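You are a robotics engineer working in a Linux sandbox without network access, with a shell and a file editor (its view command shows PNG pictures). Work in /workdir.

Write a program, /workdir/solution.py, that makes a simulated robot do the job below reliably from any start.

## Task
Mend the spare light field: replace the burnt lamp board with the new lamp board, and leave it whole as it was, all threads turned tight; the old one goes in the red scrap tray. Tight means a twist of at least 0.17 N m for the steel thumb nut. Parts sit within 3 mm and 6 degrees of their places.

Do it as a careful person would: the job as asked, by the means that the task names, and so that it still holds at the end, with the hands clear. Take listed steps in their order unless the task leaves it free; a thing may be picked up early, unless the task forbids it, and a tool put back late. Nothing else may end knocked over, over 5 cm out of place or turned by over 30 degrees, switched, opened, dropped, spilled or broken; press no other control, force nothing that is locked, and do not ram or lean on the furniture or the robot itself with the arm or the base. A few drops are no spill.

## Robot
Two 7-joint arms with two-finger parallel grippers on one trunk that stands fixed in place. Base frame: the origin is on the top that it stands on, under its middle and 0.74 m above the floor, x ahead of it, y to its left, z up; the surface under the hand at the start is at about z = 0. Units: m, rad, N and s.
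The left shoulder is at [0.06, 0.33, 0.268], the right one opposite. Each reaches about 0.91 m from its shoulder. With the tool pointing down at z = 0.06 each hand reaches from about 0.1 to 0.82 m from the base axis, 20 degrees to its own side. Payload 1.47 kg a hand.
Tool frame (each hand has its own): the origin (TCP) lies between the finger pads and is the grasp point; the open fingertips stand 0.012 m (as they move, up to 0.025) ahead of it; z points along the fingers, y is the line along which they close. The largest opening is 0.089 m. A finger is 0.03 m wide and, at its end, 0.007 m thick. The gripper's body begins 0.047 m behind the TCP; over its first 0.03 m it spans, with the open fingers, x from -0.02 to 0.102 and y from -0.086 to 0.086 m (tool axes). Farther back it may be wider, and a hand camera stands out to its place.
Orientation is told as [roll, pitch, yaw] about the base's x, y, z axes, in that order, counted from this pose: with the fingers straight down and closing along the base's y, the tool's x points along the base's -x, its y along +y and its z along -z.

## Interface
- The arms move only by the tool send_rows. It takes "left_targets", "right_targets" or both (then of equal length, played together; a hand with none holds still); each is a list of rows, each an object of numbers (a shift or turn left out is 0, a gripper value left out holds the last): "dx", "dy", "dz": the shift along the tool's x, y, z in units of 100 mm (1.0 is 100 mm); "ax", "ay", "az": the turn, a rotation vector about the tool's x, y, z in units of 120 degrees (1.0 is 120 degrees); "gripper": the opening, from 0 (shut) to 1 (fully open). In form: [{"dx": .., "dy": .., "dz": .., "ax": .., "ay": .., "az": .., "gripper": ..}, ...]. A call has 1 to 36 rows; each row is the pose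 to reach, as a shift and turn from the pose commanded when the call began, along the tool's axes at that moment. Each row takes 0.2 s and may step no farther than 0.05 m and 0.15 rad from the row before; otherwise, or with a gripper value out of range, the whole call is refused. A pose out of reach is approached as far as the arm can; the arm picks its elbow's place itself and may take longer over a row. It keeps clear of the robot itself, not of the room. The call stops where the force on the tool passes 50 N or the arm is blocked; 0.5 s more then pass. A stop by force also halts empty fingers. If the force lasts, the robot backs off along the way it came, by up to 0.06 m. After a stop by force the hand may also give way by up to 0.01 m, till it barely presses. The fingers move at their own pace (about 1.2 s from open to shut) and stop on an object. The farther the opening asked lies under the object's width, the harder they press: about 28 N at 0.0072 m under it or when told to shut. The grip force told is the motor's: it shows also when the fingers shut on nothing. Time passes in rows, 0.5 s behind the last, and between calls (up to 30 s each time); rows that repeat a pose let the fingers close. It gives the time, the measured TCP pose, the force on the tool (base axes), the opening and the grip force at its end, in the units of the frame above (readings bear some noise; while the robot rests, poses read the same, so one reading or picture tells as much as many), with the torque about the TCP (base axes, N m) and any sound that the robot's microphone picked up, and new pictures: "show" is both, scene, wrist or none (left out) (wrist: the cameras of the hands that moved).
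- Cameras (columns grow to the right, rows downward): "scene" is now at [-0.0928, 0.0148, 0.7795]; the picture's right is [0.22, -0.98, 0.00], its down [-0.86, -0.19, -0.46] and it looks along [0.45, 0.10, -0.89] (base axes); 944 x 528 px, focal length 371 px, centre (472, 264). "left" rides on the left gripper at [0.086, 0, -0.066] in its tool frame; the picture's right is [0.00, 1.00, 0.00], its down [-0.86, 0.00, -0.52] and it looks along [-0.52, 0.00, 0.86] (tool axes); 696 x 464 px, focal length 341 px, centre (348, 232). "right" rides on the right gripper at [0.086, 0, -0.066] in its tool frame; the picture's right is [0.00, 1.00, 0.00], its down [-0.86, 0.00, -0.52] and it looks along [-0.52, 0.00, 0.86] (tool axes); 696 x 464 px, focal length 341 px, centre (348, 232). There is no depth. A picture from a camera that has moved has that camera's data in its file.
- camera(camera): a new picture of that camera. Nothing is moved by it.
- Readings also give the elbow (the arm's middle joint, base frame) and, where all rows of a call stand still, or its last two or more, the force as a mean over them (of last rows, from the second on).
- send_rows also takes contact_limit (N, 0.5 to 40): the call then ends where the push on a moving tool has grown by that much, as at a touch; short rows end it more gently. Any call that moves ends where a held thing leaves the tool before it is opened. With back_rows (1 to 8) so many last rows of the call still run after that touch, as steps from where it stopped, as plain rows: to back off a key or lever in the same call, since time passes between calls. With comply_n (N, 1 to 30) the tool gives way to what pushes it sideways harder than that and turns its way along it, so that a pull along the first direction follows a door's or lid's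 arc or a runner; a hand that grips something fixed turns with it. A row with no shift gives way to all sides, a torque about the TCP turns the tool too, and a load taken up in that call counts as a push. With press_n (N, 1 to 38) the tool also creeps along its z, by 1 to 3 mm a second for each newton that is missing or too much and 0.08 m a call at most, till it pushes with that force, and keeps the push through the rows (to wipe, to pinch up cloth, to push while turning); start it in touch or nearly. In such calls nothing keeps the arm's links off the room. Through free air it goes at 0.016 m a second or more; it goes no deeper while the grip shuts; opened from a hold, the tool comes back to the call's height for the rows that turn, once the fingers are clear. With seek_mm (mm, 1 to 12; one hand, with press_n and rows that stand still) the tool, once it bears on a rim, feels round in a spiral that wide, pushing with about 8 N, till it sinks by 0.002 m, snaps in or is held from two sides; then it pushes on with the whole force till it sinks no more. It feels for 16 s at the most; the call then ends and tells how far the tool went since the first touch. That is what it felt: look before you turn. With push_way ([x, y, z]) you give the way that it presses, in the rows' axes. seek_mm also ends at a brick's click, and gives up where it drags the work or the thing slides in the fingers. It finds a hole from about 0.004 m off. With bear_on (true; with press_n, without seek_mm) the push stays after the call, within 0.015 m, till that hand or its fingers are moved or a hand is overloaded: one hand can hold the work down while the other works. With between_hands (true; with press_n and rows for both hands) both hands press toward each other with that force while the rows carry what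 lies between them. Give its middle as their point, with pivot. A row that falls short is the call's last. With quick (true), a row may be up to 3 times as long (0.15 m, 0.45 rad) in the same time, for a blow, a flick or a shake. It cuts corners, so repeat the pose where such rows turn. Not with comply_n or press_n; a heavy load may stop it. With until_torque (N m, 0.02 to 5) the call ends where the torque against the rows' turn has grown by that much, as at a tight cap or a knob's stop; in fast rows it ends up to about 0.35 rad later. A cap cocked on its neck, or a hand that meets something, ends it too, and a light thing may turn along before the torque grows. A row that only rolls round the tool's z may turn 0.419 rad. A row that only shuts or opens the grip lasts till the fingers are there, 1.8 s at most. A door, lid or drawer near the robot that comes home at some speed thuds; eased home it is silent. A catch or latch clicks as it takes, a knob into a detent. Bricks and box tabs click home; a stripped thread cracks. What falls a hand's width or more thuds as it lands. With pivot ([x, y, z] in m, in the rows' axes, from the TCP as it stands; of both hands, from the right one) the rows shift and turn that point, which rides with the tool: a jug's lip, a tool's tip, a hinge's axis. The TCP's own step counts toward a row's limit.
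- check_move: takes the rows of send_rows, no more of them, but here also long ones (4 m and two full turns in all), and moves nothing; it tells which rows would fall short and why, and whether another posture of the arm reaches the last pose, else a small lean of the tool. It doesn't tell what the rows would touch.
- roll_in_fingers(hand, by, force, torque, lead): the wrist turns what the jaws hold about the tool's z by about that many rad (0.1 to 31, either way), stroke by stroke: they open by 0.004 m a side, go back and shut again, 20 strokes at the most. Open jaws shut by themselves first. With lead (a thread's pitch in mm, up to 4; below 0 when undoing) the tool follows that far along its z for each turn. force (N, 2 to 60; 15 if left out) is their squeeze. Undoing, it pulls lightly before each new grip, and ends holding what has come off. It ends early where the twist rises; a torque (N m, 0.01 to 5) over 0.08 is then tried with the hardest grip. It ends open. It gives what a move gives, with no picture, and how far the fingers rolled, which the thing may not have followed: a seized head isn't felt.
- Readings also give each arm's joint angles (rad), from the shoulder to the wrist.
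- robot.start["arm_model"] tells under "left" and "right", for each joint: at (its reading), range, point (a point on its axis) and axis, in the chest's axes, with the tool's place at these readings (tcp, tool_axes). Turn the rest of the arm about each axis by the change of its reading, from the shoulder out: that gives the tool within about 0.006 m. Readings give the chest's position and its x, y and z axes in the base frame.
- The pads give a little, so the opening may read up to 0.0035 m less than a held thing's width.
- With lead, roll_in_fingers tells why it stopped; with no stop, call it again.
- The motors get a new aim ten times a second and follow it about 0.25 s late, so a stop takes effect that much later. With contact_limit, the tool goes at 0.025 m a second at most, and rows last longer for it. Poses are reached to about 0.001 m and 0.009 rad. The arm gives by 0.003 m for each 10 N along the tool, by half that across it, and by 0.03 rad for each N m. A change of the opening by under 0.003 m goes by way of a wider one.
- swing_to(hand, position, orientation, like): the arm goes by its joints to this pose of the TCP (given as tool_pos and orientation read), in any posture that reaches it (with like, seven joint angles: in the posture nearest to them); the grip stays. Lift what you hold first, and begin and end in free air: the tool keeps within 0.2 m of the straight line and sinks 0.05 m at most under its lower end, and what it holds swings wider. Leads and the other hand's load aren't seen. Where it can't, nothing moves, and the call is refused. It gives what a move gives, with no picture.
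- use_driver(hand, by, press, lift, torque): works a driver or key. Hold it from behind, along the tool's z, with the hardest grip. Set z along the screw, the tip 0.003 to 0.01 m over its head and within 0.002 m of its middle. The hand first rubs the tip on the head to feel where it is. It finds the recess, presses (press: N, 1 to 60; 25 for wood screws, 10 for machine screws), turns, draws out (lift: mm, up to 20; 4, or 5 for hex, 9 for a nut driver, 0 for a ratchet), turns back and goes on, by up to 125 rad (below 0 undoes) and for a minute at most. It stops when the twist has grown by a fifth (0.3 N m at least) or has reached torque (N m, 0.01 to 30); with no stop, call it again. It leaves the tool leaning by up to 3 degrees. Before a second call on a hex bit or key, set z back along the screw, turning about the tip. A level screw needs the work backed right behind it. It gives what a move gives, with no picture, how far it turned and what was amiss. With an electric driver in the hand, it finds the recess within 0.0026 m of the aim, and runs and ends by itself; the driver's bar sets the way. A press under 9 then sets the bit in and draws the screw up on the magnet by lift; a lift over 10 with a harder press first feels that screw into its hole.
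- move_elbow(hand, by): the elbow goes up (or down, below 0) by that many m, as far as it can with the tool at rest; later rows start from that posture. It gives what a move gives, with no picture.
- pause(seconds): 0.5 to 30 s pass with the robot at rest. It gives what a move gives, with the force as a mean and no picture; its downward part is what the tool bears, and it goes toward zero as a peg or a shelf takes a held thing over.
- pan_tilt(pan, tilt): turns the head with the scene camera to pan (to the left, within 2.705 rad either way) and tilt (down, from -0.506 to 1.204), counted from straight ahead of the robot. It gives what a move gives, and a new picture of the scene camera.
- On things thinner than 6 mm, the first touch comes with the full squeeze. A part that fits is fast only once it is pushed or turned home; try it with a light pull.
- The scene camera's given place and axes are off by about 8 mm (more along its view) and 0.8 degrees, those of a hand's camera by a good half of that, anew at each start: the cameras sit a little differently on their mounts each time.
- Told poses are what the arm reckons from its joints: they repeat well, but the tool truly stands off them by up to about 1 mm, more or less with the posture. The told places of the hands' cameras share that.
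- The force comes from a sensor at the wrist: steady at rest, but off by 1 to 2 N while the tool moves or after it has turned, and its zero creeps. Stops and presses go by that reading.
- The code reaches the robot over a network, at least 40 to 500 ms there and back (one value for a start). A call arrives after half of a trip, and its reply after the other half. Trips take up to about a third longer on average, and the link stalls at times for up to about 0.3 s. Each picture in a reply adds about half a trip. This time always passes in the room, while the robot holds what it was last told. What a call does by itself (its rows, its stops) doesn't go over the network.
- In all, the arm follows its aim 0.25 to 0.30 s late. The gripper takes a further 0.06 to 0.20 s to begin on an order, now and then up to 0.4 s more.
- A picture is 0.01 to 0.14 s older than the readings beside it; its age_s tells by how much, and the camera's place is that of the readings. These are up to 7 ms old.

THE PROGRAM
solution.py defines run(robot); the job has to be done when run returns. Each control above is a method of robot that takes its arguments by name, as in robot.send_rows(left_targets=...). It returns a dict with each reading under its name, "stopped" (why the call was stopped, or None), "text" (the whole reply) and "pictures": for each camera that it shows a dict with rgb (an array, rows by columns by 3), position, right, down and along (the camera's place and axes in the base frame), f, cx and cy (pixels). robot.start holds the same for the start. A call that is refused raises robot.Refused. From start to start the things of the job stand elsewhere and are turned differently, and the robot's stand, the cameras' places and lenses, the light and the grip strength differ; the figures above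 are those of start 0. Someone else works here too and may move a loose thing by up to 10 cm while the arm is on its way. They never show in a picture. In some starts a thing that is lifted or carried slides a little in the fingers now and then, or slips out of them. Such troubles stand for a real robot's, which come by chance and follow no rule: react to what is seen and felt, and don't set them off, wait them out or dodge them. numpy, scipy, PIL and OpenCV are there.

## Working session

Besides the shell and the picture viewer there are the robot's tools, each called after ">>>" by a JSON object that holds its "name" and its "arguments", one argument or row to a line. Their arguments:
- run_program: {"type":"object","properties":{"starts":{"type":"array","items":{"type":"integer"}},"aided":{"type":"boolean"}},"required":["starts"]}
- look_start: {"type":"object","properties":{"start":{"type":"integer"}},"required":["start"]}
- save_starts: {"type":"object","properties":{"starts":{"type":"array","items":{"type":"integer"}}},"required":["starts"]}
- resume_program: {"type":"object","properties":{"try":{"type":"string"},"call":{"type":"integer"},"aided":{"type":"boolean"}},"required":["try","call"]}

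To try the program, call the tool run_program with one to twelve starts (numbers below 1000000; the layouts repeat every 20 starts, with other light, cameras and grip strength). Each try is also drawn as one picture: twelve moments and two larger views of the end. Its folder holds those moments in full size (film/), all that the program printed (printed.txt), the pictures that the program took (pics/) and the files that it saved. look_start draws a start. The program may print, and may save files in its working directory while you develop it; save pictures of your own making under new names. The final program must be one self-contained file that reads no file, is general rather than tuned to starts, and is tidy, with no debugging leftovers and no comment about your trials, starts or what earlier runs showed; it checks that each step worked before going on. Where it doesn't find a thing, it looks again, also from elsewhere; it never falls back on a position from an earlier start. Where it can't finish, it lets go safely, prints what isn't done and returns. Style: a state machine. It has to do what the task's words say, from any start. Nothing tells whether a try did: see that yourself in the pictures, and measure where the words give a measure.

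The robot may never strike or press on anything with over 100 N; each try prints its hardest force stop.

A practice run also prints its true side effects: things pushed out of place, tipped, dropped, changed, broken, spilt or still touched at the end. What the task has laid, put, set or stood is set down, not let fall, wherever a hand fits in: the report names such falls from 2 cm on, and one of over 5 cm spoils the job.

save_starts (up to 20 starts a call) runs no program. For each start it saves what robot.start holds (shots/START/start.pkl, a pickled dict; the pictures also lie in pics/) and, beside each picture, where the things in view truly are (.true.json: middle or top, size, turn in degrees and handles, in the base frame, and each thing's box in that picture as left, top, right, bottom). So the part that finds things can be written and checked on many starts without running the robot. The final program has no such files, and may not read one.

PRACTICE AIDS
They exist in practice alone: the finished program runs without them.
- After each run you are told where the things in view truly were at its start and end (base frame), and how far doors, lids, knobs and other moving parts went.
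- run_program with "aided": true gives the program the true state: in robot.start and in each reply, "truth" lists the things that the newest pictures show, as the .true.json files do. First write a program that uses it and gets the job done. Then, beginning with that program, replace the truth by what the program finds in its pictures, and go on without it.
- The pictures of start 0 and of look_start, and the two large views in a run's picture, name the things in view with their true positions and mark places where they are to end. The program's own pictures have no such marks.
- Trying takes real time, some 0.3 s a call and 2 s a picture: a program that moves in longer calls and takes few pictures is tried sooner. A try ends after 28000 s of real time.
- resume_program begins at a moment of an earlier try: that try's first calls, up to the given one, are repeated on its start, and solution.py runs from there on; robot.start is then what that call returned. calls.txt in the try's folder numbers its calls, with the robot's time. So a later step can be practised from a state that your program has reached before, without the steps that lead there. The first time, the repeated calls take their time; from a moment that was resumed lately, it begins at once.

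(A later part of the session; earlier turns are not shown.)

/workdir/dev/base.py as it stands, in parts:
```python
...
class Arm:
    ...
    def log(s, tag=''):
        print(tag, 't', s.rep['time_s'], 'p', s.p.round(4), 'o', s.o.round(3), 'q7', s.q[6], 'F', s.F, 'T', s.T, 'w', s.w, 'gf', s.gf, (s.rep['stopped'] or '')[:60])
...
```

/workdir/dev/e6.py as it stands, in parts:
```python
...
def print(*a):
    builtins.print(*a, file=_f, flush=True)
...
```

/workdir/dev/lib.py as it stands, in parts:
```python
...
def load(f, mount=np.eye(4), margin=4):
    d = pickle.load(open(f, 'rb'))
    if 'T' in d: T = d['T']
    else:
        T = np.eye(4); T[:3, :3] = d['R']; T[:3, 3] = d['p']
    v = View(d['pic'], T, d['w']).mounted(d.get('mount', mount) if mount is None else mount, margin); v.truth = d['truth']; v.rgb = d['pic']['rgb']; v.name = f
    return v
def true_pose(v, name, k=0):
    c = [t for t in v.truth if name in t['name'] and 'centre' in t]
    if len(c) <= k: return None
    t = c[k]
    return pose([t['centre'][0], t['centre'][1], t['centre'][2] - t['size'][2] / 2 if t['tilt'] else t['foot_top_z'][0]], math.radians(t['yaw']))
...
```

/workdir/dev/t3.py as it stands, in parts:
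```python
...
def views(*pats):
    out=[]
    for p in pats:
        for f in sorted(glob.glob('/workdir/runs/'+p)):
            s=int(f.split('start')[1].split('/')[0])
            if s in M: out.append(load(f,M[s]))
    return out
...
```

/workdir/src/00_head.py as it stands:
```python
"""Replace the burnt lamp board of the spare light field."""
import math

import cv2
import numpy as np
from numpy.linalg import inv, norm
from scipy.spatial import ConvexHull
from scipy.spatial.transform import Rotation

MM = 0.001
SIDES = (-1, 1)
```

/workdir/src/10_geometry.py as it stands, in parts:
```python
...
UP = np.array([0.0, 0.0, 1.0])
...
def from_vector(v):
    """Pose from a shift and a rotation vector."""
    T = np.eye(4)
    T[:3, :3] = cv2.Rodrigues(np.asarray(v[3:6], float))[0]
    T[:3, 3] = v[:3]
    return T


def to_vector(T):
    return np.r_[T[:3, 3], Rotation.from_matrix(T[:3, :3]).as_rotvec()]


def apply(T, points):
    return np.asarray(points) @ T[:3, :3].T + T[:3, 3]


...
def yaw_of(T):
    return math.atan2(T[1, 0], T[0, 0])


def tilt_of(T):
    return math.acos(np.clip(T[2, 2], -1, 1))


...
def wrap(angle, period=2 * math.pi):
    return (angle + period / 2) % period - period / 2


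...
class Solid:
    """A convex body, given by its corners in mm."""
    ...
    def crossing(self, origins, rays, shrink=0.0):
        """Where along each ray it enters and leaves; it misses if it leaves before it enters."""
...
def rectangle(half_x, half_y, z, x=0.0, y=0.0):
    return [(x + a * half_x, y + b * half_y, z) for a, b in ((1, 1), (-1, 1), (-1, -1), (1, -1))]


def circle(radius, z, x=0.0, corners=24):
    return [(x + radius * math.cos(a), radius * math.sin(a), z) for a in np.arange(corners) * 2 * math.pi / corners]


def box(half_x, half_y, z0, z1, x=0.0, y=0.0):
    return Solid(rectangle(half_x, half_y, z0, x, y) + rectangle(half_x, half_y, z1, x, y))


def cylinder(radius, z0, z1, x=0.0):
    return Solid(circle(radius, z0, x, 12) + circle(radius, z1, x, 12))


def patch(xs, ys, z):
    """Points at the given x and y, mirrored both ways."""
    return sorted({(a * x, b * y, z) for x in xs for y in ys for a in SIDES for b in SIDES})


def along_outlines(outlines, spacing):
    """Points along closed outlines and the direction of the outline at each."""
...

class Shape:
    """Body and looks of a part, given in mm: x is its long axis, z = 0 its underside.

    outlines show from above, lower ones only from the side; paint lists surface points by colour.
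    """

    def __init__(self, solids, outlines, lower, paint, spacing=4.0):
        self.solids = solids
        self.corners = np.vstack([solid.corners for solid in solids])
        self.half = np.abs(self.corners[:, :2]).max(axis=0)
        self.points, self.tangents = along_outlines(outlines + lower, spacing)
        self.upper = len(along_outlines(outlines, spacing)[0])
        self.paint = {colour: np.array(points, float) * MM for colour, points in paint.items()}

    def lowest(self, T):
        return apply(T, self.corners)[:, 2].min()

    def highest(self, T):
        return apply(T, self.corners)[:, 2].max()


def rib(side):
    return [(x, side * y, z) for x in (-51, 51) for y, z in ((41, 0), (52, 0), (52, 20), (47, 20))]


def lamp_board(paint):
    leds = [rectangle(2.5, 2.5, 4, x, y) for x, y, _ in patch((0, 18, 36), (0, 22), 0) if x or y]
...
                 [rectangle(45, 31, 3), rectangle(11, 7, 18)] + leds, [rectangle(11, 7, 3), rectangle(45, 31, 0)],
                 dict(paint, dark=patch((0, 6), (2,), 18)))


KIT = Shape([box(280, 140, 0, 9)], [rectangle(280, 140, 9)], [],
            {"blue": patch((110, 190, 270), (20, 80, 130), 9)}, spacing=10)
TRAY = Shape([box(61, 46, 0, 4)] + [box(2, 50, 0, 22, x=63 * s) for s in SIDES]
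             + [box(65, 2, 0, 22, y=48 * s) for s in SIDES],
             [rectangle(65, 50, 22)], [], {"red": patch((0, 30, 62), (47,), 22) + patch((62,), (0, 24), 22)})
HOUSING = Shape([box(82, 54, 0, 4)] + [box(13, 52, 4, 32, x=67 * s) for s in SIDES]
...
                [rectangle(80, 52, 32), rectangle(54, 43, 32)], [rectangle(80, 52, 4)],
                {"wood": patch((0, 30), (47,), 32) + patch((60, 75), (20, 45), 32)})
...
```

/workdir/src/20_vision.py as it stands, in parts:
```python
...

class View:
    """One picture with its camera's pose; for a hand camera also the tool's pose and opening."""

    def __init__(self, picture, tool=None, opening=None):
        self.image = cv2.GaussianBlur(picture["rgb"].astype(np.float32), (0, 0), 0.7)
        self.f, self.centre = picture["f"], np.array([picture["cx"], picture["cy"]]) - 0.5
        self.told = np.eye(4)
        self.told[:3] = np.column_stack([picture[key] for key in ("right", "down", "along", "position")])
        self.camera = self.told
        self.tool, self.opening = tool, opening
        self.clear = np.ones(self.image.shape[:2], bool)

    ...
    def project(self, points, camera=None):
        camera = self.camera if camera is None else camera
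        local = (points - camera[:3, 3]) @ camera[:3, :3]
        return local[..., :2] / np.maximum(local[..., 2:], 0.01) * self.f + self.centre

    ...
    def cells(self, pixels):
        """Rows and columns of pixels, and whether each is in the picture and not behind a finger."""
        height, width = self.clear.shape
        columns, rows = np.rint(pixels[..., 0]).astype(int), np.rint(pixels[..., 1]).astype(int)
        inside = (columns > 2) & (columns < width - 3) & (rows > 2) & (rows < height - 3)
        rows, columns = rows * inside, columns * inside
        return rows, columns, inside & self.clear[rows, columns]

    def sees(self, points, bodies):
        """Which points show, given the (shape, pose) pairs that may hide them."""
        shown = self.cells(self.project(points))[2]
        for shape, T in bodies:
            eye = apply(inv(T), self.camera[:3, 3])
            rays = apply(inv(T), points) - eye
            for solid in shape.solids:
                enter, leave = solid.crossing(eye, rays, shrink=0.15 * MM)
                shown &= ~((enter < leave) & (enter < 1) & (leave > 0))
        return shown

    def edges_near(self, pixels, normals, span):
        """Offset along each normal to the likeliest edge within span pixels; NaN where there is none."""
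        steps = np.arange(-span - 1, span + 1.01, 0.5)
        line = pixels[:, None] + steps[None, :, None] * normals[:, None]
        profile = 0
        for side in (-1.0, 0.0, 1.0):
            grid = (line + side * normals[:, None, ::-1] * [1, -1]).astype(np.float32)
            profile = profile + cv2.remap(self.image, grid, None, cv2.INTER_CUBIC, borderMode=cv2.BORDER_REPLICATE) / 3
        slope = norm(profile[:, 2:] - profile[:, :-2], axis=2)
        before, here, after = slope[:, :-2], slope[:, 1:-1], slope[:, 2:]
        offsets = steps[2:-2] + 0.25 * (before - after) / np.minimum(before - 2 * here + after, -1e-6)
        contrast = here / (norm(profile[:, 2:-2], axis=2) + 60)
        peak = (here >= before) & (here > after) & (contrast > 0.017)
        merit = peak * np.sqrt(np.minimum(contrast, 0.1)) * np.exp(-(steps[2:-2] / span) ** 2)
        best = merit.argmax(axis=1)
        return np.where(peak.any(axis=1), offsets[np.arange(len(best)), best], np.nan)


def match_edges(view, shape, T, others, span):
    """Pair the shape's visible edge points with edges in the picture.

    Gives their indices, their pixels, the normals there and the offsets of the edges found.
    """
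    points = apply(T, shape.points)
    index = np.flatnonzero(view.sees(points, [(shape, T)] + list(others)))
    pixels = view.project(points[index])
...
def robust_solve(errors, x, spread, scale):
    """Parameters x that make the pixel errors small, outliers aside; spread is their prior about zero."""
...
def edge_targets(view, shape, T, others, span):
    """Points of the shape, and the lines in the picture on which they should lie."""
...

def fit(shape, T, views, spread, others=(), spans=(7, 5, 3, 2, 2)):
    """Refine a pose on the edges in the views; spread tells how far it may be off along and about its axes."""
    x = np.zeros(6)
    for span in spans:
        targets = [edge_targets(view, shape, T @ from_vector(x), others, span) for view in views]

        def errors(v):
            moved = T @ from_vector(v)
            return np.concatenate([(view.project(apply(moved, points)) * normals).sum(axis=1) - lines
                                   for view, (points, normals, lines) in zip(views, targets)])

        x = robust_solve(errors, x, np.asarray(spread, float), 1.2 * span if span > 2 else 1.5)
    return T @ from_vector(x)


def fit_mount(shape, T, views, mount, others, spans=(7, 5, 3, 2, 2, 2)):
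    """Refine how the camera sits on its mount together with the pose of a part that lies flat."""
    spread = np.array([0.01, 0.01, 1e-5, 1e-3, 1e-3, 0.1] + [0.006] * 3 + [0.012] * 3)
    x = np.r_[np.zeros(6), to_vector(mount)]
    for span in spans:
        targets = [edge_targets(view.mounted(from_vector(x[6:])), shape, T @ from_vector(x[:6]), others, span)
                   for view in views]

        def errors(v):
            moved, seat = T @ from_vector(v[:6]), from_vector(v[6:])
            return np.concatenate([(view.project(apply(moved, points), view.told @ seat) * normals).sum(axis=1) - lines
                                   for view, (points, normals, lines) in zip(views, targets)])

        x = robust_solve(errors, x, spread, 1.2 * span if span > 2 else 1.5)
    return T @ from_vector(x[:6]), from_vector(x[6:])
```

```bash
cd /workdir && python3 - <<'EOF'
s=open('src/10_geometry.py').read()
a=s.index("class Shape:"); 
s=s[:a]+'''class Shape:
    """Body and looks of a part, given in mm: x is its long axis, z = 0 its underside.

    paint lists surface points by colour; rolls are the turns about x in which it can come to lie.
    """

    def __init__(self, solids, outlines, paint, rolls=(0,), spacing=4.0):
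        self.solids, self.rolls = solids, rolls
        self.corners = np.vstack([solid.corners for solid in solids])
        self.half = np.abs(self.corners[:, :2]).max(axis=0)
        self.height = self.corners[:, 2].max()
        self.points, self.tangents = along_outlines(outlines, spacing)
        self.spots = np.array([point for points in paint.values() for point in points], float) * MM
        self.colours = np.array([COLOURS.index(colour) for colour, points in paint.items() for _ in points])
        self.few = np.random.default_rng(0).permutation(len(self.points))[:90]
        self.points_shown = self.shown_from_bearings(self.points[self.few])
        self.spots_shown = self.shown_from_bearings(self.spots)

    def hides(self, points, eye):
        """Which points this body hides from the eye, all in its own frame."""
        hidden = np.zeros(len(points), bool)
        for solid in self.solids:
            enter, leave = solid.crossing(eye, points - eye, shrink=0.15 * MM)
            hidden |= (enter < leave) & (enter < 1) & (leave > 0)
        return hidden

    def shown_from_bearings(self, points):
        return np.array([~self.hides(points, 0.25 * bearing) for bearing in BEARINGS])

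    def distance(self, points, T):
        local = apply(inv(T), points)
        return np.min([solid.distance(local) for solid in self.solids], axis=0)

    def middle(self, T):
        return apply(T, UP * self.height / 2)

    def lowest(self, T):
        return apply(T, self.corners)[:, 2].min()

    def highest(self, T):
        return apply(T, self.corners)[:, 2].max()


def bearings(count):
    """Directions spread evenly over the sphere."""
    z = 1 - (np.arange(count) + 0.5) * 2 / count
    angle = np.arange(count) * math.pi * (3 - math.sqrt(5))
    return np.c_[np.sqrt(1 - z * z) * np.cos(angle), np.sqrt(1 - z * z) * np.sin(angle), z]


def rib(side):
    return Solid([(x, side * y, z) for x in (-51, 51) for y, z in ((41, 0), (52, 0), (52, 20), (47, 20))])


def lamp_board(paint):
    leds = [rectangle(2.5, 2.5, 4.3, x, y) for x, y, _ in patch((0, 18, 36), (0, 22), 0) if x or y]
    return Shape([box(45, 31, 0, 3), box(11, 7, 3, 18)],
                 [rectangle(45, 31, 0), rectangle(45, 31, 3), rectangle(11, 7, 3), rectangle(11, 7, 18)] + leds,
                 dict(paint, dark=patch((0, 4, 8), (2,), 18), pale=patch((10, 35), (0, 22), 0)),
                 rolls=(0, 0, 0, 0, math.pi, math.pi - 0.55))


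COLOURS = ("wood", "red", "blue", "white", "pale", "dark", "yellow")
BEARINGS = bearings(200)
KIT = Shape([box(280, 140, 0, 9)], [rectangle(280, 140, 9)],
            {"blue": patch((110, 190, 270), (20, 80, 130), 9)}, spacing=10)
TRAY = Shape([box(61, 46, 0, 4)] + [box(2, 50, 0, 22, x=63 * s) for s in SIDES]
             + [box(65, 2, 0, 22, y=48 * s) for s in SIDES],
             [rectangle(65, 50, 22)], {"red": patch((0, 30, 58), (48,), 22) + patch((63,), (0, 24), 22)})
HOUSING = Shape([box(82, 54, 0, 4), box(54, 43, 4, 8)] + [box(13, 52, 4, 32, x=67 * s) for s in SIDES]
                + [box(54, 4.5, 4, 32, y=47.5 * s) for s in SIDES] + [cylinder(3, 32, 53, 68 * s) for s in SIDES],
                [rectangle(80, 52, 32), rectangle(54, 43, 32), rectangle(80, 52, 4)],
                {"wood": patch((0, 30), (47,), 32) + patch((60, 75), (20, 45), 32)})
PANE = Shape([box(80, 52, 0, 3), box(15, 66, 0, 3)] + [box(15, 3, 3, 16, y=63 * s) for s in SIDES],
             [[(s * x, s * y, 3) for s in SIDES for x, y in ((80, 52), (15, 52), (15, 60), (-15, 60), (-15, 52), (-80, 52))],
              rectangle(80, 52, 0)]
             + [rectangle(15, 3, 16, y=63 * s) for s in SIDES] + [circle(3.85, 3, 68 * s, 12) for s in SIDES],
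             {"white": patch((0, 40, 75), (15, 46), 3) + patch((0, 9), (63,), 16)})
FRAME = Shape([box(14.5, 52, 0, 6, x=65.5 * s) for s in SIDES] + [rib(s) for s in SIDES],
              [rectangle(14.5, 52, 6, x=65.5 * s) for s in SIDES] + [rectangle(51, 2.5, 20, y=49.5 * s) for s in SIDES]
              + [circle(3.85, 6, 68 * s, 12) for s in SIDES] + [rectangle(80, 52, 0), rectangle(51, 41, 0)],
              {"wood": patch((57, 75), (18, 46), 6) + patch((0, 22, 44), (49.5,), 20)})
NUT = Shape([cylinder(12.1, 0, 14)],
            [circle(12.3, z) for z in (0, 14)] + [circle(3.25, z, corners=12) for z in (0, 14)],
            {"pale": circle(8, 0, corners=8) + circle(8, 14, corners=8)}, rolls=(0, 0, math.pi / 2))
NEW_BOARD = lamp_board({"white": patch((9, 27, 42), (12, 27), 3), "yellow": patch((0, 18, 36), (22,), 4.3)})
BURNT_BOARD = lamp_board({"white": patch((9, 27, 42), (28,), 3) + patch((42.5,), (12,), 3)})
'''
open('src/10_geometry.py','w').write(s)

s=open('src/20_vision.py').read()
s=s.replace('''    def __init__(self, picture, tool=None, opening=None):''','''    def __init__(self, picture, tool=None, opening=None, kit_blue=KIT_BLUE):''')
s=s.replace("self.tool, self.opening = tool, opening","self.tool, self.opening, self.kit_blue = tool, opening, kit_blue")
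s=s.replace("class View:","KIT_BLUE = 0.10         # (blue - red) / (red + green + blue) of the kit board in white light\n\n\nclass View:")
a=s.index("        for shape, T in bodies:"); b=s.index("    def edges_near")
s=s[:a]+'''        for shape, T in bodies:
            shown &= ~shape.hides(apply(inv(T), points), apply(inv(T), self.camera[:3, 3]))
        return shown

    @cached_property
    def blueness(self):
        return (self.image[..., 2] - self.image[..., 0]) / (self.image.sum(axis=2) + 1)

    @cached_property
    def colour_masks(self):
        """One mask for each of COLOURS."""
        red, green, _ = self.image.transpose(2, 0, 1)
        light = self.image.mean(axis=2)
        light = light / np.median(light[self.clear])
        cool = self.blueness - self.kit_blue + KIT_BLUE
        pale = np.abs(cool) < 0.068
        return np.array([(cool < -0.11) & (green > 0.56 * red) & (light > 0.25), (cool < -0.1) & (green < 0.56 * red),
                         cool > 0.05, pale & (light > 0.75), pale, light < 0.75, (cool < -0.1) & (green > 0.7 * red)])

    @cached_property
    def edge_distances(self):
        """For each of eight directions, every pixel's distance to the nearest edge that runs that way."""
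        level = cv2.GaussianBlur(np.log(self.image + 35), (0, 0), 0.6) * 1000
        dx, dy = cv2.Sobel(level, cv2.CV_32F, 1, 0), cv2.Sobel(level, cv2.CV_32F, 0, 1)
        channel = (dx * dx + dy * dy).argmax(axis=2)[..., None]
        dx, dy = (np.take_along_axis(d, channel, axis=2)[..., 0] for d in (dx, dy))
        edges = (cv2.Canny(dx.astype(np.int16), dy.astype(np.int16), 130, 240, L2gradient=True) > 0) & self.clear
        course = np.arctan2(dx, -dy)
        return np.array([cv2.distanceTransform(
            np.uint8(~(edges & (np.abs(wrap(course - k * math.pi / 8, math.pi)) < 0.4))), cv2.DIST_L2, 3)
            for k in range(8)]).clip(0, 1000)

'''+s[b:]
a=s.index("def fit(shape"); b=s.index("def fit_mount")
s=s[:a]+'''def fit(shape, T, views, spread, others=(), about=None, spans=(5, 3, 2, 2)):
    """Refine a pose on the edges in the views.

    spread tells how far it may be off along and about the axes of the frame `about` (its own if left out).
    """
    about = T if about is None else about
    local = inv(about) @ T
    x = np.zeros(6)
    for span in spans:
        targets = [edge_targets(view, shape, about @ from_vector(x) @ local, others, span) for view in views]

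        def errors(v):
            moved = about @ from_vector(v) @ local
            return np.concatenate([(view.project(apply(moved, points)) * normals).sum(axis=1) - lines
                                   for view, (points, normals, lines) in zip(views, targets)])

        x = robust_solve(errors, x, np.asarray(spread, float), 1.2 * span if span > 2 else 1.5)
    return about @ from_vector(x) @ local


'''+s[b:]
s+='''

def agreement(shape, T, views, others=()):
    """From 0 to 1, how well the edges and colours in the views bear out that the part lies at T."""
    hits, colours = [], []
    for view in views:
        offsets = match_edges(view, shape, T, others, 2)[3]
        hits.append(np.exp(-(np.nan_to_num(offsets, nan=9) / 1.2) ** 2))
        spots = apply(T, shape.spots)
        rows, columns, _ = view.cells(view.project(spots))
        colours.append(view.colour_masks[shape.colours, rows, columns][view.sees(spots, [(shape, T)] + list(others))])
    hits, colours = np.concatenate(hits), np.concatenate(colours)
    return hits.sum() / max(len(hits), 0.25 * len(shape.points)) * (0.5 + 0.5 * (colours.sum() + 0.5) / (len(colours) + 1))


# ---------------------------------------------------------------- searching for a part

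FLAT = (0.01, 0.01, 0.0004, 0.002, 0.002, 0.2)      # freedom of a part that lies on a known level
FREE = (0.01, 0.01, 0.01, 0.2, 0.2, 0.2)


def likeness(shape, poses, views, slack=None):
    """A quick score for many poses at once: by colours and, given a slack in m, also by edges."""
    total = 0
    for view in views:
        local = (inv(view.camera) @ poses).astype(np.float32)
        turn, at = local[:, :3, :3].transpose(0, 2, 1), local[:, None, :3, 3]
        bearing = ((turn @ -local[:, :3, 3:])[..., 0] @ BEARINGS.T.astype(np.float32)).argmax(axis=1)

        def pixels_of(points):
            seen = points.astype(np.float32) @ turn + at
            return seen[..., :2] / np.maximum(seen[..., 2:], 0.01) * view.f + view.centre.astype(np.float32)

        def share(values, clear, shown):
            return ((np.where(clear, values, 0.4) * shown).sum(axis=1) + 0.4) / (shown.sum(axis=1) + 1)

        rows, columns, clear = view.cells(pixels_of(shape.spots))
        total = total + 0.4 * share(view.colour_masks[shape.colours, rows, columns], clear, shape.spots_shown[bearing])
        if slack:
            pixels = pixels_of(shape.points[shape.few])
            along = pixels_of(shape.points[shape.few] + MM * shape.tangents[shape.few]) - pixels
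            course = np.rint(np.arctan2(along[..., 1], along[..., 0]) * 8 / math.pi).astype(int) % 8
            rows, columns, clear = view.cells(pixels)
            miss = view.edge_distances[course, rows, columns] / (1 + slack * view.f / np.maximum(at[..., 2], 0.05))
            total = total + share(np.maximum(1 - miss, 0), clear, shape.points_shown[bearing])
    return total / len(views)


def likeliest(shape, poses, views, count, slack=None):
    """The best of the poses, in order."""
    scores = np.concatenate([likeness(shape, poses[i:i + 4000], views, slack) for i in range(0, len(poses), 4000)])
    return poses[np.argsort(-scores, kind="stable")[:count]]


def distinct(poses, cell):
    """The first pose in each cell of position and heading."""
    heading = np.arctan2(poses[:, 1, 0], poses[:, 0, 0]) % math.pi
    keys = np.c_[poses[:, :2, 3] / cell, heading / 0.5, poses[:, 2, 2] + 0.5]
    return poses[np.sort(np.unique(np.floor(keys), axis=0, return_index=True)[1])]


def jitters(spread, count, rng):
    """Random small poses; the first is no change."""
    steps = rng.normal(size=(count, 6)) * spread
    steps[0] = 0
    poses = np.tile(np.eye(4), (count, 1, 1))
    poses[:, :3, :3], poses[:, :3, 3] = Rotation.from_rotvec(steps[:, 3:]).as_matrix(), steps[:, :3]
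    return poses


def climb(shape, poses, views, spread, rng):
    """Improve each pose by ever smaller random steps, dropping the poorer ones on the way."""
    for scale in (1, 0.8, 0.6, 0.45, 0.35, 0.25, 0.18, 0.12):
        count = max(30, 2400 // len(poses))
        trials = poses[:, None] @ jitters(np.array(spread) * scale, count, rng)
        scores = likeness(shape, trials.reshape(-1, 4, 4), views, MM + 2 * spread[0] * scale).reshape(-1, count)
        poses = trials[np.arange(len(poses)), scores.argmax(axis=1)][np.argsort(-scores.max(axis=1))]
        poses = poses[:max(8, int(0.7 * len(poses)))]
    return poses


def best_fit(shape, poses, views, spread, others=(), about=None):
    """Fit each pose; gives the one that agrees best, and its agreement."""
    fitted = [fit(shape, T, views, spread, others, about) for T in poses]
    return max(((T, agreement(shape, T, views, others)) for T in fitted), key=lambda found: found[1], default=(None, 0))


class Relief:
    """Height of the table and the given bodies on a grid around the robot."""
    CELL, HALF = 0.002, 450

    def __init__(self, bodies):
        self.grid = np.zeros((2 * self.HALF,) * 2, np.float32)
        blocks = [apply(T, solid.corners) for shape, T in bodies for solid in shape.solids]
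        for corners in sorted(blocks, key=lambda corners: corners[:, 2].max()):
            cv2.fillConvexPoly(self.grid, cv2.convexHull(self.index(corners)), float(corners[:, 2].max()))

    def index(self, points):
        return (np.rint(points[..., :2] / self.CELL) + self.HALF).clip(0, 2 * self.HALF - 1).astype(np.int32)

    def under(self, points):
        index = self.index(points)
        return self.grid[index[..., 1], index[..., 0]]


def strewn(shape, centre, half, bodies, count, rng, tumbled):
    """Random poses within centre +- half that rest on the bodies; if tumbled, half of them tilted."""
    lean = rng.normal(size=(count, 3)) * [0.3, 0.3, 0] * (rng.random((count, 1)) < 0.5) * tumbled
    angles = np.c_[rng.choice(shape.rolls, count) * tumbled, rng.uniform(-math.pi, math.pi, count)]
    poses = np.tile(np.eye(4, dtype=np.float32), (count, 1, 1))
    poses[:, :3, :3] = Rotation.from_rotvec(lean).as_matrix() @ Rotation.from_euler("xz", angles).as_matrix()
    poses[:, :2, 3] = centre[:2] + rng.uniform(-1, 1, (count, 2)) * half
    feet = np.vstack([shape.points[shape.few[:24]], shape.corners[shape.corners[:, 2] == 0][::2]]).astype(np.float32)
    feet = feet @ poses[:, :3, :3].transpose(0, 2, 1) + poses[:, None, :3, 3]
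    poses[:, 2, 3] = (Relief(bodies).under(feet) - feet[..., 2]).max(axis=1)
    return poses


def search(shape, views, centre, half, bodies, level=None):
    """Look for a part within centre +- half: lying flat at a given level, or any way up on the bodies."""
    rng = np.random.default_rng(0)
    count = int(np.clip(np.prod(half) * 2e6, 40000, 160000))
    poses = strewn(shape, centre, half, bodies, count, rng, tumbled=level is None)
    size = min(shape.half[0], 0.05)
    step, turn = 0.001 + 0.07 * size, min(0.25, 0.005 / shape.half[0])
    spread = (step, step, step, turn, turn, turn)
    if level is not None:
        poses[:, 2, 3], spread = level, (step, step, 0, 0, 0, turn)
    poses = likeliest(shape, likeliest(shape, poses, views, 16000), views, 4000, 2.5 * step)
    poses = distinct(climb(shape, distinct(poses, 3 * step)[:160], views, spread, rng), step)
    twins = [other.middle(T) for other, T in bodies if np.allclose(other.half, shape.half)]
    poses = [T for T in poses.astype(float) if all(norm(shape.middle(T) - twin) > 0.012 for twin in twins)]
    return best_fit(shape, [from_vector(to_vector(T)) for T in poses[:6]], views, FREE if level is None else FLAT, bodies)
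'''
open('src/20_vision.py','w').write(s)
s=open('src/00_head.py').read().replace("import math\n","import math\nfrom functools import cached_property\n")
open('src/00_head.py','w').write(s)
EOF
cat dev/t3.py - > /tmp/t.py <<'EOF'
import json
def err(shape,T,G):
    if T is None: return 'none'
    return '%s %.0f/%.0f'%(((shape.middle(T)-shape.middle(G))*1000).round(0), 0 if shape is NUT else math.degrees(wrap(yaw_of(T)-yaw_of(G),math.pi)), math.degrees(tilt_of(T)))
for s in range(0,20,2):
    d=pickle.load(open(f'/workdir/shots/{s}/start.pkl','rb')); v=View(d['pictures']['scene']); v.truth=json.load(open(f'/workdir/shots/{s}/pics/000_scene.true.json'))['things']
    t=time.time(); K,q=search(KIT,[v],np.array([0.35,0]),(0.25,0.35),[],0.0)
    print(s,'kit',err(KIT,K,true_pose(v,'kit')),round(q,2),round(time.time()-t,1))
for s in (1,2,3,5,6,7,10,14):
    vs=views(f'006_start{s}/*high.pkl'); K=true_pose(vs[1],'kit'); out=[]; t=time.time()
    r,c,ok=vs[1].cells(vs[1].project(apply(K,KIT.spots))); kb=np.median(vs[1].blueness[r,c][ok])
    for v in vs: v.kit_blue=kb
    for shape,name,lev in ((KIT,'kit',0),(TRAY,'red scrap',.009),(FRAME,'frame',.044),(NEW_BOARD,'new',None)):
        T,q=search(shape,vs,K[:3,3],(0.2,0.38),[(KIT,K)] if shape is not KIT else [],lev); out.append('%s %s q%.2f'%(name,err(shape,T,true_pose(vs[1],name)),q))
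    print(s,round(kb,3),' | '.join(out),round(time.time()-t,1))
for s in (3,10):
    vs=views(f'007_start{s}/*high.pkl'); K=true_pose(vs[1],'kit'); B=[(KIT,K),(TRAY,true_pose(vs[1],'red scrap')),(HOUSING,true_pose(vs[1],'housing'))]
    for shape,name in ((FRAME,'frame'),(PANE,'pane'),(NEW_BOARD,'new'),(BURNT_BOARD,'burnt'),(NUT,'nut'),(NUT,'nut'),(NUT,'nut'),(NEW_BOARD,'new'),(PANE,'pane'),(FRAME,'frame')):
        t=time.time(); T,q=search(shape,vs,K[:3,3],(0.2,0.38),B); print(s,name,err(shape,T,true_pose(vs[1],name)),round(q,2),round(time.time()-t,1))
        if q>0.5: B.append((shape,T))
EOF
python3 /tmp/t.py
```

```text
0 kit [ -1. -13.  -0.] -1/0 0.67 1.2
2 kit [-2. 10.  0.] -0/0 0.74 1.2
4 kit [-13. -10.  -0.] -1/0 0.73 1.1
6 kit [-0.  0. -0.] 0/0 0.65 1.0
8 kit [-14.  -1.  -0.] -1/0 0.59 1.0
10 kit [ 4. 19.  1.] 0/0 0.78 1.1
12 kit [ 2.  6. -0.] 1/0 0.6 1.1
14 kit [  2. -17.   0.] -1/0 0.79 1.2
16 kit [ 18. -12.   0.] 0/0 0.63 1.1
18 kit [ 0. -2.  0.] 0/0 0.83 1.0
1 0.051 kit [ 0.  0. -1.] -1/0 q0.76 | red scrap [-2.  2.  0.] -1/0 q0.72 | frame [-1.  2.  0.] -1/0 q0.85 | new [-164. -190.  -16.] -69/173 q0.75 6.4
2 0.082 kit [ 0. -0. -0.] -0/0 q0.72 | red scrap [-1.  0. -0.] -1/0 q0.79 | frame [-1.  0.  0.] -1/0 q0.87 | new [-166. -309.   -5.] 81/172 q0.61 6.0
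3 0.059 kit [ 3. -1. -1.] 1/0 q0.62 | red scrap [ 4. -1. -0.] 0/0 q0.65 | frame [ 1. -0.  1.] 1/0 q0.74 | new [-3. -3. -1.] 3/156 q0.77 6.0
5 0.074 kit [ 2.  0. -1.] 0/0 q0.71 | red scrap [ 4. -0. -0.] 0/0 q0.59 | frame [ 1. -0.  0.] 0/0 q0.82 | new [-154. -179.   -1.] -71/152 q0.70 6.6
6 0.083 kit [ 1. -2.  0.] -0/0 q0.72 | red scrap [ 0.  0. -0.] -0/0 q0.74 | frame [-1.  0.  0.] -0/0 q0.79 | new [-163. -307.   -8.] 76/163 q0.69 5.9
7 0.06 kit [ 2. -2.  1.] -0/0 q0.73 | red scrap [ 2.  0. -0.] -0/0 q0.58 | frame [-0.  0.  1.] -0/0 q0.76 | new [  0.   1. -13.] 2/162 q0.84 5.8
10 0.052 kit [ 1. -1.  0.] -0/0 q0.76 | red scrap [ 1.  0. -0.] -0/0 q0.76 | frame [-0.  0.  0.] -0/0 q0.83 | new [-146. -248.    8.] 23/175 q0.60 5.7
14 0.071 kit [1. 2. 1.] -0/0 q0.72 | red scrap [ 3.  0. -0.] -0/0 q0.67 | frame [-0. -0.  0.] -0/0 q0.78 | new [-159. -293.   20.] -0/177 q0.59 5.9
3 frame [-0. -3.  4.] 1/1 0.75 1.5
3 pane [1. 3. 5.] 0/1 0.71 1.3
3 new [-148. -100.    9.] -75/175 0.82 1.8
3 burnt [ 2. -2. 21.] 1/155 0.77 1.5
3 nut [ -45. -106.   26.] 0/93 0.9 1.1
3 nut [ -38. -100.   38.] 0/88 0.8 1.0
3 nut [-82. 130.  65.] 0/98 0.76 1.1
3 new [-139.  -97.   73.] -74/173 0.78 2.1
3 pane [1. 4. 6.] 0/1 0.7 1.9
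3 frame [ 4. -8. 15.] 2/5 0.65 1.4
10 frame [ 0. -1.  0.] -0/0 0.89 1.6
10 pane [-1. -0.  1.] -0/0 0.9 1.3
10 new [-150. -230.   18.] -67/171 0.83 1.9
10 burnt [ -27. -110.  -14.] 87/160 0.69 1.7
10 nut [-0. -1. -1.] 0/4 0.92 1.4
10 nut [-1. -1.  8.] 0/14 0.88 1.4
10 nut [60. -0. -1.] 0/2 0.88 1.2
10 new [-138. -223.   59.] -69/154 0.56 1.9
10 pane [-1. -0.  1.] -0/0 0.9 1.4
10 frame [ 3. -4.  9.] 0/3 0.73 1.4
```

```bash
cd /workdir; ls; wc src/* dev/*; cat src/00_head.py src/10_geometry.py
```

```text
dev
pics
runs
shots
solution.py
src
start0
   12    42   287 src/00_head.py
  224  1268  9016 src/10_geometry.py
  327  2149 16944 src/20_vision.py
   76   488  3755 dev/base.py
   12    45   543 dev/crop.py
   19   143  1129 dev/e1.py
   16   104   852 dev/e2.py
   53   381  2842 dev/e3.py
   87   605  4506 dev/e4.py
   38   246  1831 dev/e5.py
  128   904  6384 dev/e6.py
   37   332  2239 dev/lib.py
   11    44   467 dev/mont.py
    1    11  1580 dev/mounts.pkl
   10    45   560 dev/t1.py
   30    86  1387 dev/t2.py
   32    89  1734 dev/t3.py
 1113  6982 56056 total
"""Replace the burnt lamp board of the spare light field."""
import math
from functools import cached_property

import cv2
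import numpy as np
from numpy.linalg import inv, norm
from scipy.spatial import ConvexHull
from scipy.spatial.transform import Rotation

MM = 0.001
SIDES = (-1, 1)

# ---------------------------------------------------------------- poses (4 x 4 matrices)

UP = np.array([0.0, 0.0, 1.0])
TOOL_DOWN = np.diag([-1.0, 1.0, -1.0])


def pose(at=(0, 0, 0), yaw=0.0, roll=0.0, pitch=0.0):
    T = np.eye(4)
    T[:3, :3] = Rotation.from_euler("xyz", [roll, pitch, yaw]).as_matrix()
    T[:3, 3] = at
    return T


def tool_pose(at, yaw=0.0, roll=0.0, pitch=0.0):
    """Pose of the tool from angles that count from fingers straight down."""
    T = pose(at, yaw, roll, pitch)
    T[:3, :3] = T[:3, :3] @ TOOL_DOWN
    return T


def tool_angles(T):
    """Yaw, roll and pitch of a tool pose."""
    roll, pitch, yaw = Rotation.from_matrix(T[:3, :3] @ TOOL_DOWN).as_euler("xyz")
    return np.array([yaw, roll, pitch])


def from_vector(v):
    """Pose from a shift and a rotation vector."""
    T = np.eye(4)
    T[:3, :3] = cv2.Rodrigues(np.asarray(v[3:6], float))[0]
    T[:3, 3] = v[:3]
    return T


def to_vector(T):
    return np.r_[T[:3, 3], Rotation.from_matrix(T[:3, :3]).as_rotvec()]


def apply(T, points):
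    return np.asarray(points) @ T[:3, :3].T + T[:3, 3]


def shifted(T, by):
    return pose(by) @ T


def raised(T, by):
    return shifted(T, UP * by)


def at_height(T, z):
    return raised(T, z - T[2, 3])


def yaw_of(T):
    return math.atan2(T[1, 0], T[0, 0])


def tilt_of(T):
    return math.acos(np.clip(T[2, 2], -1, 1))


def levelled(T):
    return pose(T[:3, 3], yaw_of(T))


def gap(A, B):
    """Level distance between two poses."""
    return norm(A[:2, 3] - B[:2, 3])


def wrap(angle, period=2 * math.pi):
    return (angle + period / 2) % period - period / 2


def facing(T, like):
    """T, or T given a half turn about its own z, whichever lies more like the other pose."""
    return T if T[:3, 0] @ like[:3, 0] >= 0 else T @ pose(yaw=math.pi)


# ---------------------------------------------------------------- shapes of the parts

class Solid:
    """A convex body, given by its corners in mm."""

    def __init__(self, corners):
        self.corners = np.array(corners, float) * MM
        planes = np.unique(ConvexHull(self.corners).equations.round(7), axis=0)
        self.normals, self.offsets = planes[:, :3], planes[:, 3]

    def distance(self, points):
        """A lower bound of each point's distance, below zero inside."""
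        return (points @ self.normals.T + self.offsets).max(axis=1)

    def crossing(self, origins, rays, shrink=0.0):
        """Where along each ray it enters and leaves; it misses if it leaves before it enters."""
        depth = origins @ self.normals.T + self.offsets + shrink
        slope = rays @ self.normals.T
        slope = np.where(np.abs(slope) < 1e-12, 1e-12, slope)
        t = -depth / slope
        return np.where(slope < 0, t, -np.inf).max(axis=1), np.where(slope > 0, t, np.inf).min(axis=1)


def rectangle(half_x, half_y, z, x=0.0, y=0.0):
    return [(x + a * half_x, y + b * half_y, z) for a, b in ((1, 1), (-1, 1), (-1, -1), (1, -1))]


def circle(radius, z, x=0.0, corners=24):
    return [(x + radius * math.cos(a), radius * math.sin(a), z) for a in np.arange(corners) * 2 * math.pi / corners]


def box(half_x, half_y, z0, z1, x=0.0, y=0.0):
    return Solid(rectangle(half_x, half_y, z0, x, y) + rectangle(half_x, half_y, z1, x, y))


def cylinder(radius, z0, z1, x=0.0):
    return Solid(circle(radius, z0, x, 12) + circle(radius, z1, x, 12))


def patch(xs, ys, z):
    """Points at the given x and y, mirrored both ways."""
    return sorted({(a * x, b * y, z) for x in xs for y in ys for a in SIDES for b in SIDES})


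def along_outlines(outlines, spacing):
    """Points along closed outlines and the direction of the outline at each."""
    points, tangents = [], []
    for outline in outlines:
        corners = np.array(outline, float)
        for a, b in zip(corners, np.roll(corners, -1, axis=0)):
            count = max(1, round(norm(b - a) / spacing))
            points += [a + (b - a) * (i + 0.5) / count for i in range(count)]
            tangents += [(b - a) / norm(b - a)] * count
    return np.reshape(points, (-1, 3)) * MM, np.reshape(tangents, (-1, 3))


class Shape:
    """Body and looks of a part, given in mm: x is its long axis, z = 0 its underside.

    paint lists surface points by colour; rolls are the turns about x in which it can come to lie.
    """

    def __init__(self, solids, outlines, paint, rolls=(0,), spacing=4.0):
        self.solids, self.rolls = solids, rolls
        self.corners = np.vstack([solid.corners for solid in solids])
        self.half = np.abs(self.corners[:, :2]).max(axis=0)
        self.height = self.corners[:, 2].max()
        self.points, self.tangents = along_outlines(outlines, spacing)
        self.spots = np.array([point for points in paint.values() for point in points], float) * MM
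        self.colours = np.array([COLOURS.index(colour) for colour, points in paint.items() for _ in points])
        self.few = np.random.default_rng(0).permutation(len(self.points))[:90]
        self.points_shown = self.shown_from_bearings(self.points[self.few])
        self.spots_shown = self.shown_from_bearings(self.spots)

    def hides(self, points, eye):
        """Which points this body hides from the eye, all in its own frame."""
        hidden = np.zeros(len(points), bool)
        for solid in self.solids:
            enter, leave = solid.crossing(eye, points - eye, shrink=0.15 * MM)
            hidden |= (enter < leave) & (enter < 1) & (leave > 0)
        return hidden

    def shown_from_bearings(self, points):
        return np.array([~self.hides(points, 0.25 * bearing) for bearing in BEARINGS])

    def distance(self, points, T):
        local = apply(inv(T), points)
        return np.min([solid.distance(local) for solid in self.solids], axis=0)

    def middle(self, T):
        return apply(T, UP * self.height / 2)

    def lowest(self, T):
        return apply(T, self.corners)[:, 2].min()

    def highest(self, T):
        return apply(T, self.corners)[:, 2].max()


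def bearings(count):
    """Directions spread evenly over the sphere."""
    z = 1 - (np.arange(count) + 0.5) * 2 / count
    angle = np.arange(count) * math.pi * (3 - math.sqrt(5))
    return np.c_[np.sqrt(1 - z * z) * np.cos(angle), np.sqrt(1 - z * z) * np.sin(angle), z]


def rib(side):
    return Solid([(x, side * y, z) for x in (-51, 51) for y, z in ((41, 0), (52, 0), (52, 20), (47, 20))])


def lamp_board(paint):
    leds = [rectangle(2.5, 2.5, 4.3, x, y) for x, y, _ in patch((0, 18, 36), (0, 22), 0) if x or y]
    return Shape([box(45, 31, 0, 3), box(11, 7, 3, 18)],
                 [rectangle(45, 31, 0), rectangle(45, 31, 3), rectangle(11, 7, 3), rectangle(11, 7, 18)] + leds,
                 dict(paint, dark=patch((0, 4, 8), (2,), 18), pale=patch((10, 35), (0, 22), 0)),
                 rolls=(0, 0, 0, 0, math.pi, math.pi - 0.55))


COLOURS = ("wood", "red", "blue", "white", "pale", "dark", "yellow")
BEARINGS = bearings(200)
KIT = Shape([box(280, 140, 0, 9)], [rectangle(280, 140, 9)],
            {"blue": patch((110, 190, 270), (20, 80, 130), 9)}, spacing=10)
TRAY = Shape([box(61, 46, 0, 4)] + [box(2, 50, 0, 22, x=63 * s) for s in SIDES]
             + [box(65, 2, 0, 22, y=48 * s) for s in SIDES],
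             [rectangle(65, 50, 22)], {"red": patch((0, 30, 58), (48,), 22) + patch((63,), (0, 24), 22)})
HOUSING = Shape([box(82, 54, 0, 4), box(54, 43, 4, 8)] + [box(13, 52, 4, 32, x=67 * s) for s in SIDES]
                + [box(54, 4.5, 4, 32, y=47.5 * s) for s in SIDES] + [cylinder(3, 32, 53, 68 * s) for s in SIDES],
                [rectangle(80, 52, 32), rectangle(54, 43, 32), rectangle(80, 52, 4)],
                {"wood": patch((0, 30), (47,), 32) + patch((60, 75), (20, 45), 32)})
PANE = Shape([box(80, 52, 0, 3), box(15, 66, 0, 3)] + [box(15, 3, 3, 16, y=63 * s) for s in SIDES],
             [[(s * x, s * y, 3) for s in SIDES for x, y in ((80, 52), (15, 52), (15, 60), (-15, 60), (-15, 52), (-80, 52))],
              rectangle(80, 52, 0)]
             + [rectangle(15, 3, 16, y=63 * s) for s in SIDES] + [circle(3.85, 3, 68 * s, 12) for s in SIDES],
             {"white": patch((0, 40, 75), (15, 46), 3) + patch((0, 9), (63,), 16)})
FRAME = Shape([box(14.5, 52, 0, 6, x=65.5 * s) for s in SIDES] + [rib(s) for s in SIDES],
              [rectangle(14.5, 52, 6, x=65.5 * s) for s in SIDES] + [rectangle(51, 2.5, 20, y=49.5 * s) for s in SIDES]
              + [circle(3.85, 6, 68 * s, 12) for s in SIDES] + [rectangle(80, 52, 0), rectangle(51, 41, 0)],
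              {"wood": patch((57, 75), (18, 46), 6) + patch((0, 22, 44), (49.5,), 20)})
NUT = Shape([cylinder(12.1, 0, 14)],
            [circle(12.3, z) for z in (0, 14)] + [circle(3.25, z, corners=12) for z in (0, 14)],
            {"pale": circle(8, 0, corners=8) + circle(8, 14, corners=8)}, rolls=(0, 0, math.pi / 2))
NEW_BOARD = lamp_board({"white": patch((9, 27, 42), (12, 27), 3), "yellow": patch((0, 18, 36), (22,), 4.3)})
BURNT_BOARD = lamp_board({"white": patch((9, 27, 42), (28,), 3) + patch((42.5,), (12,), 3)})
```

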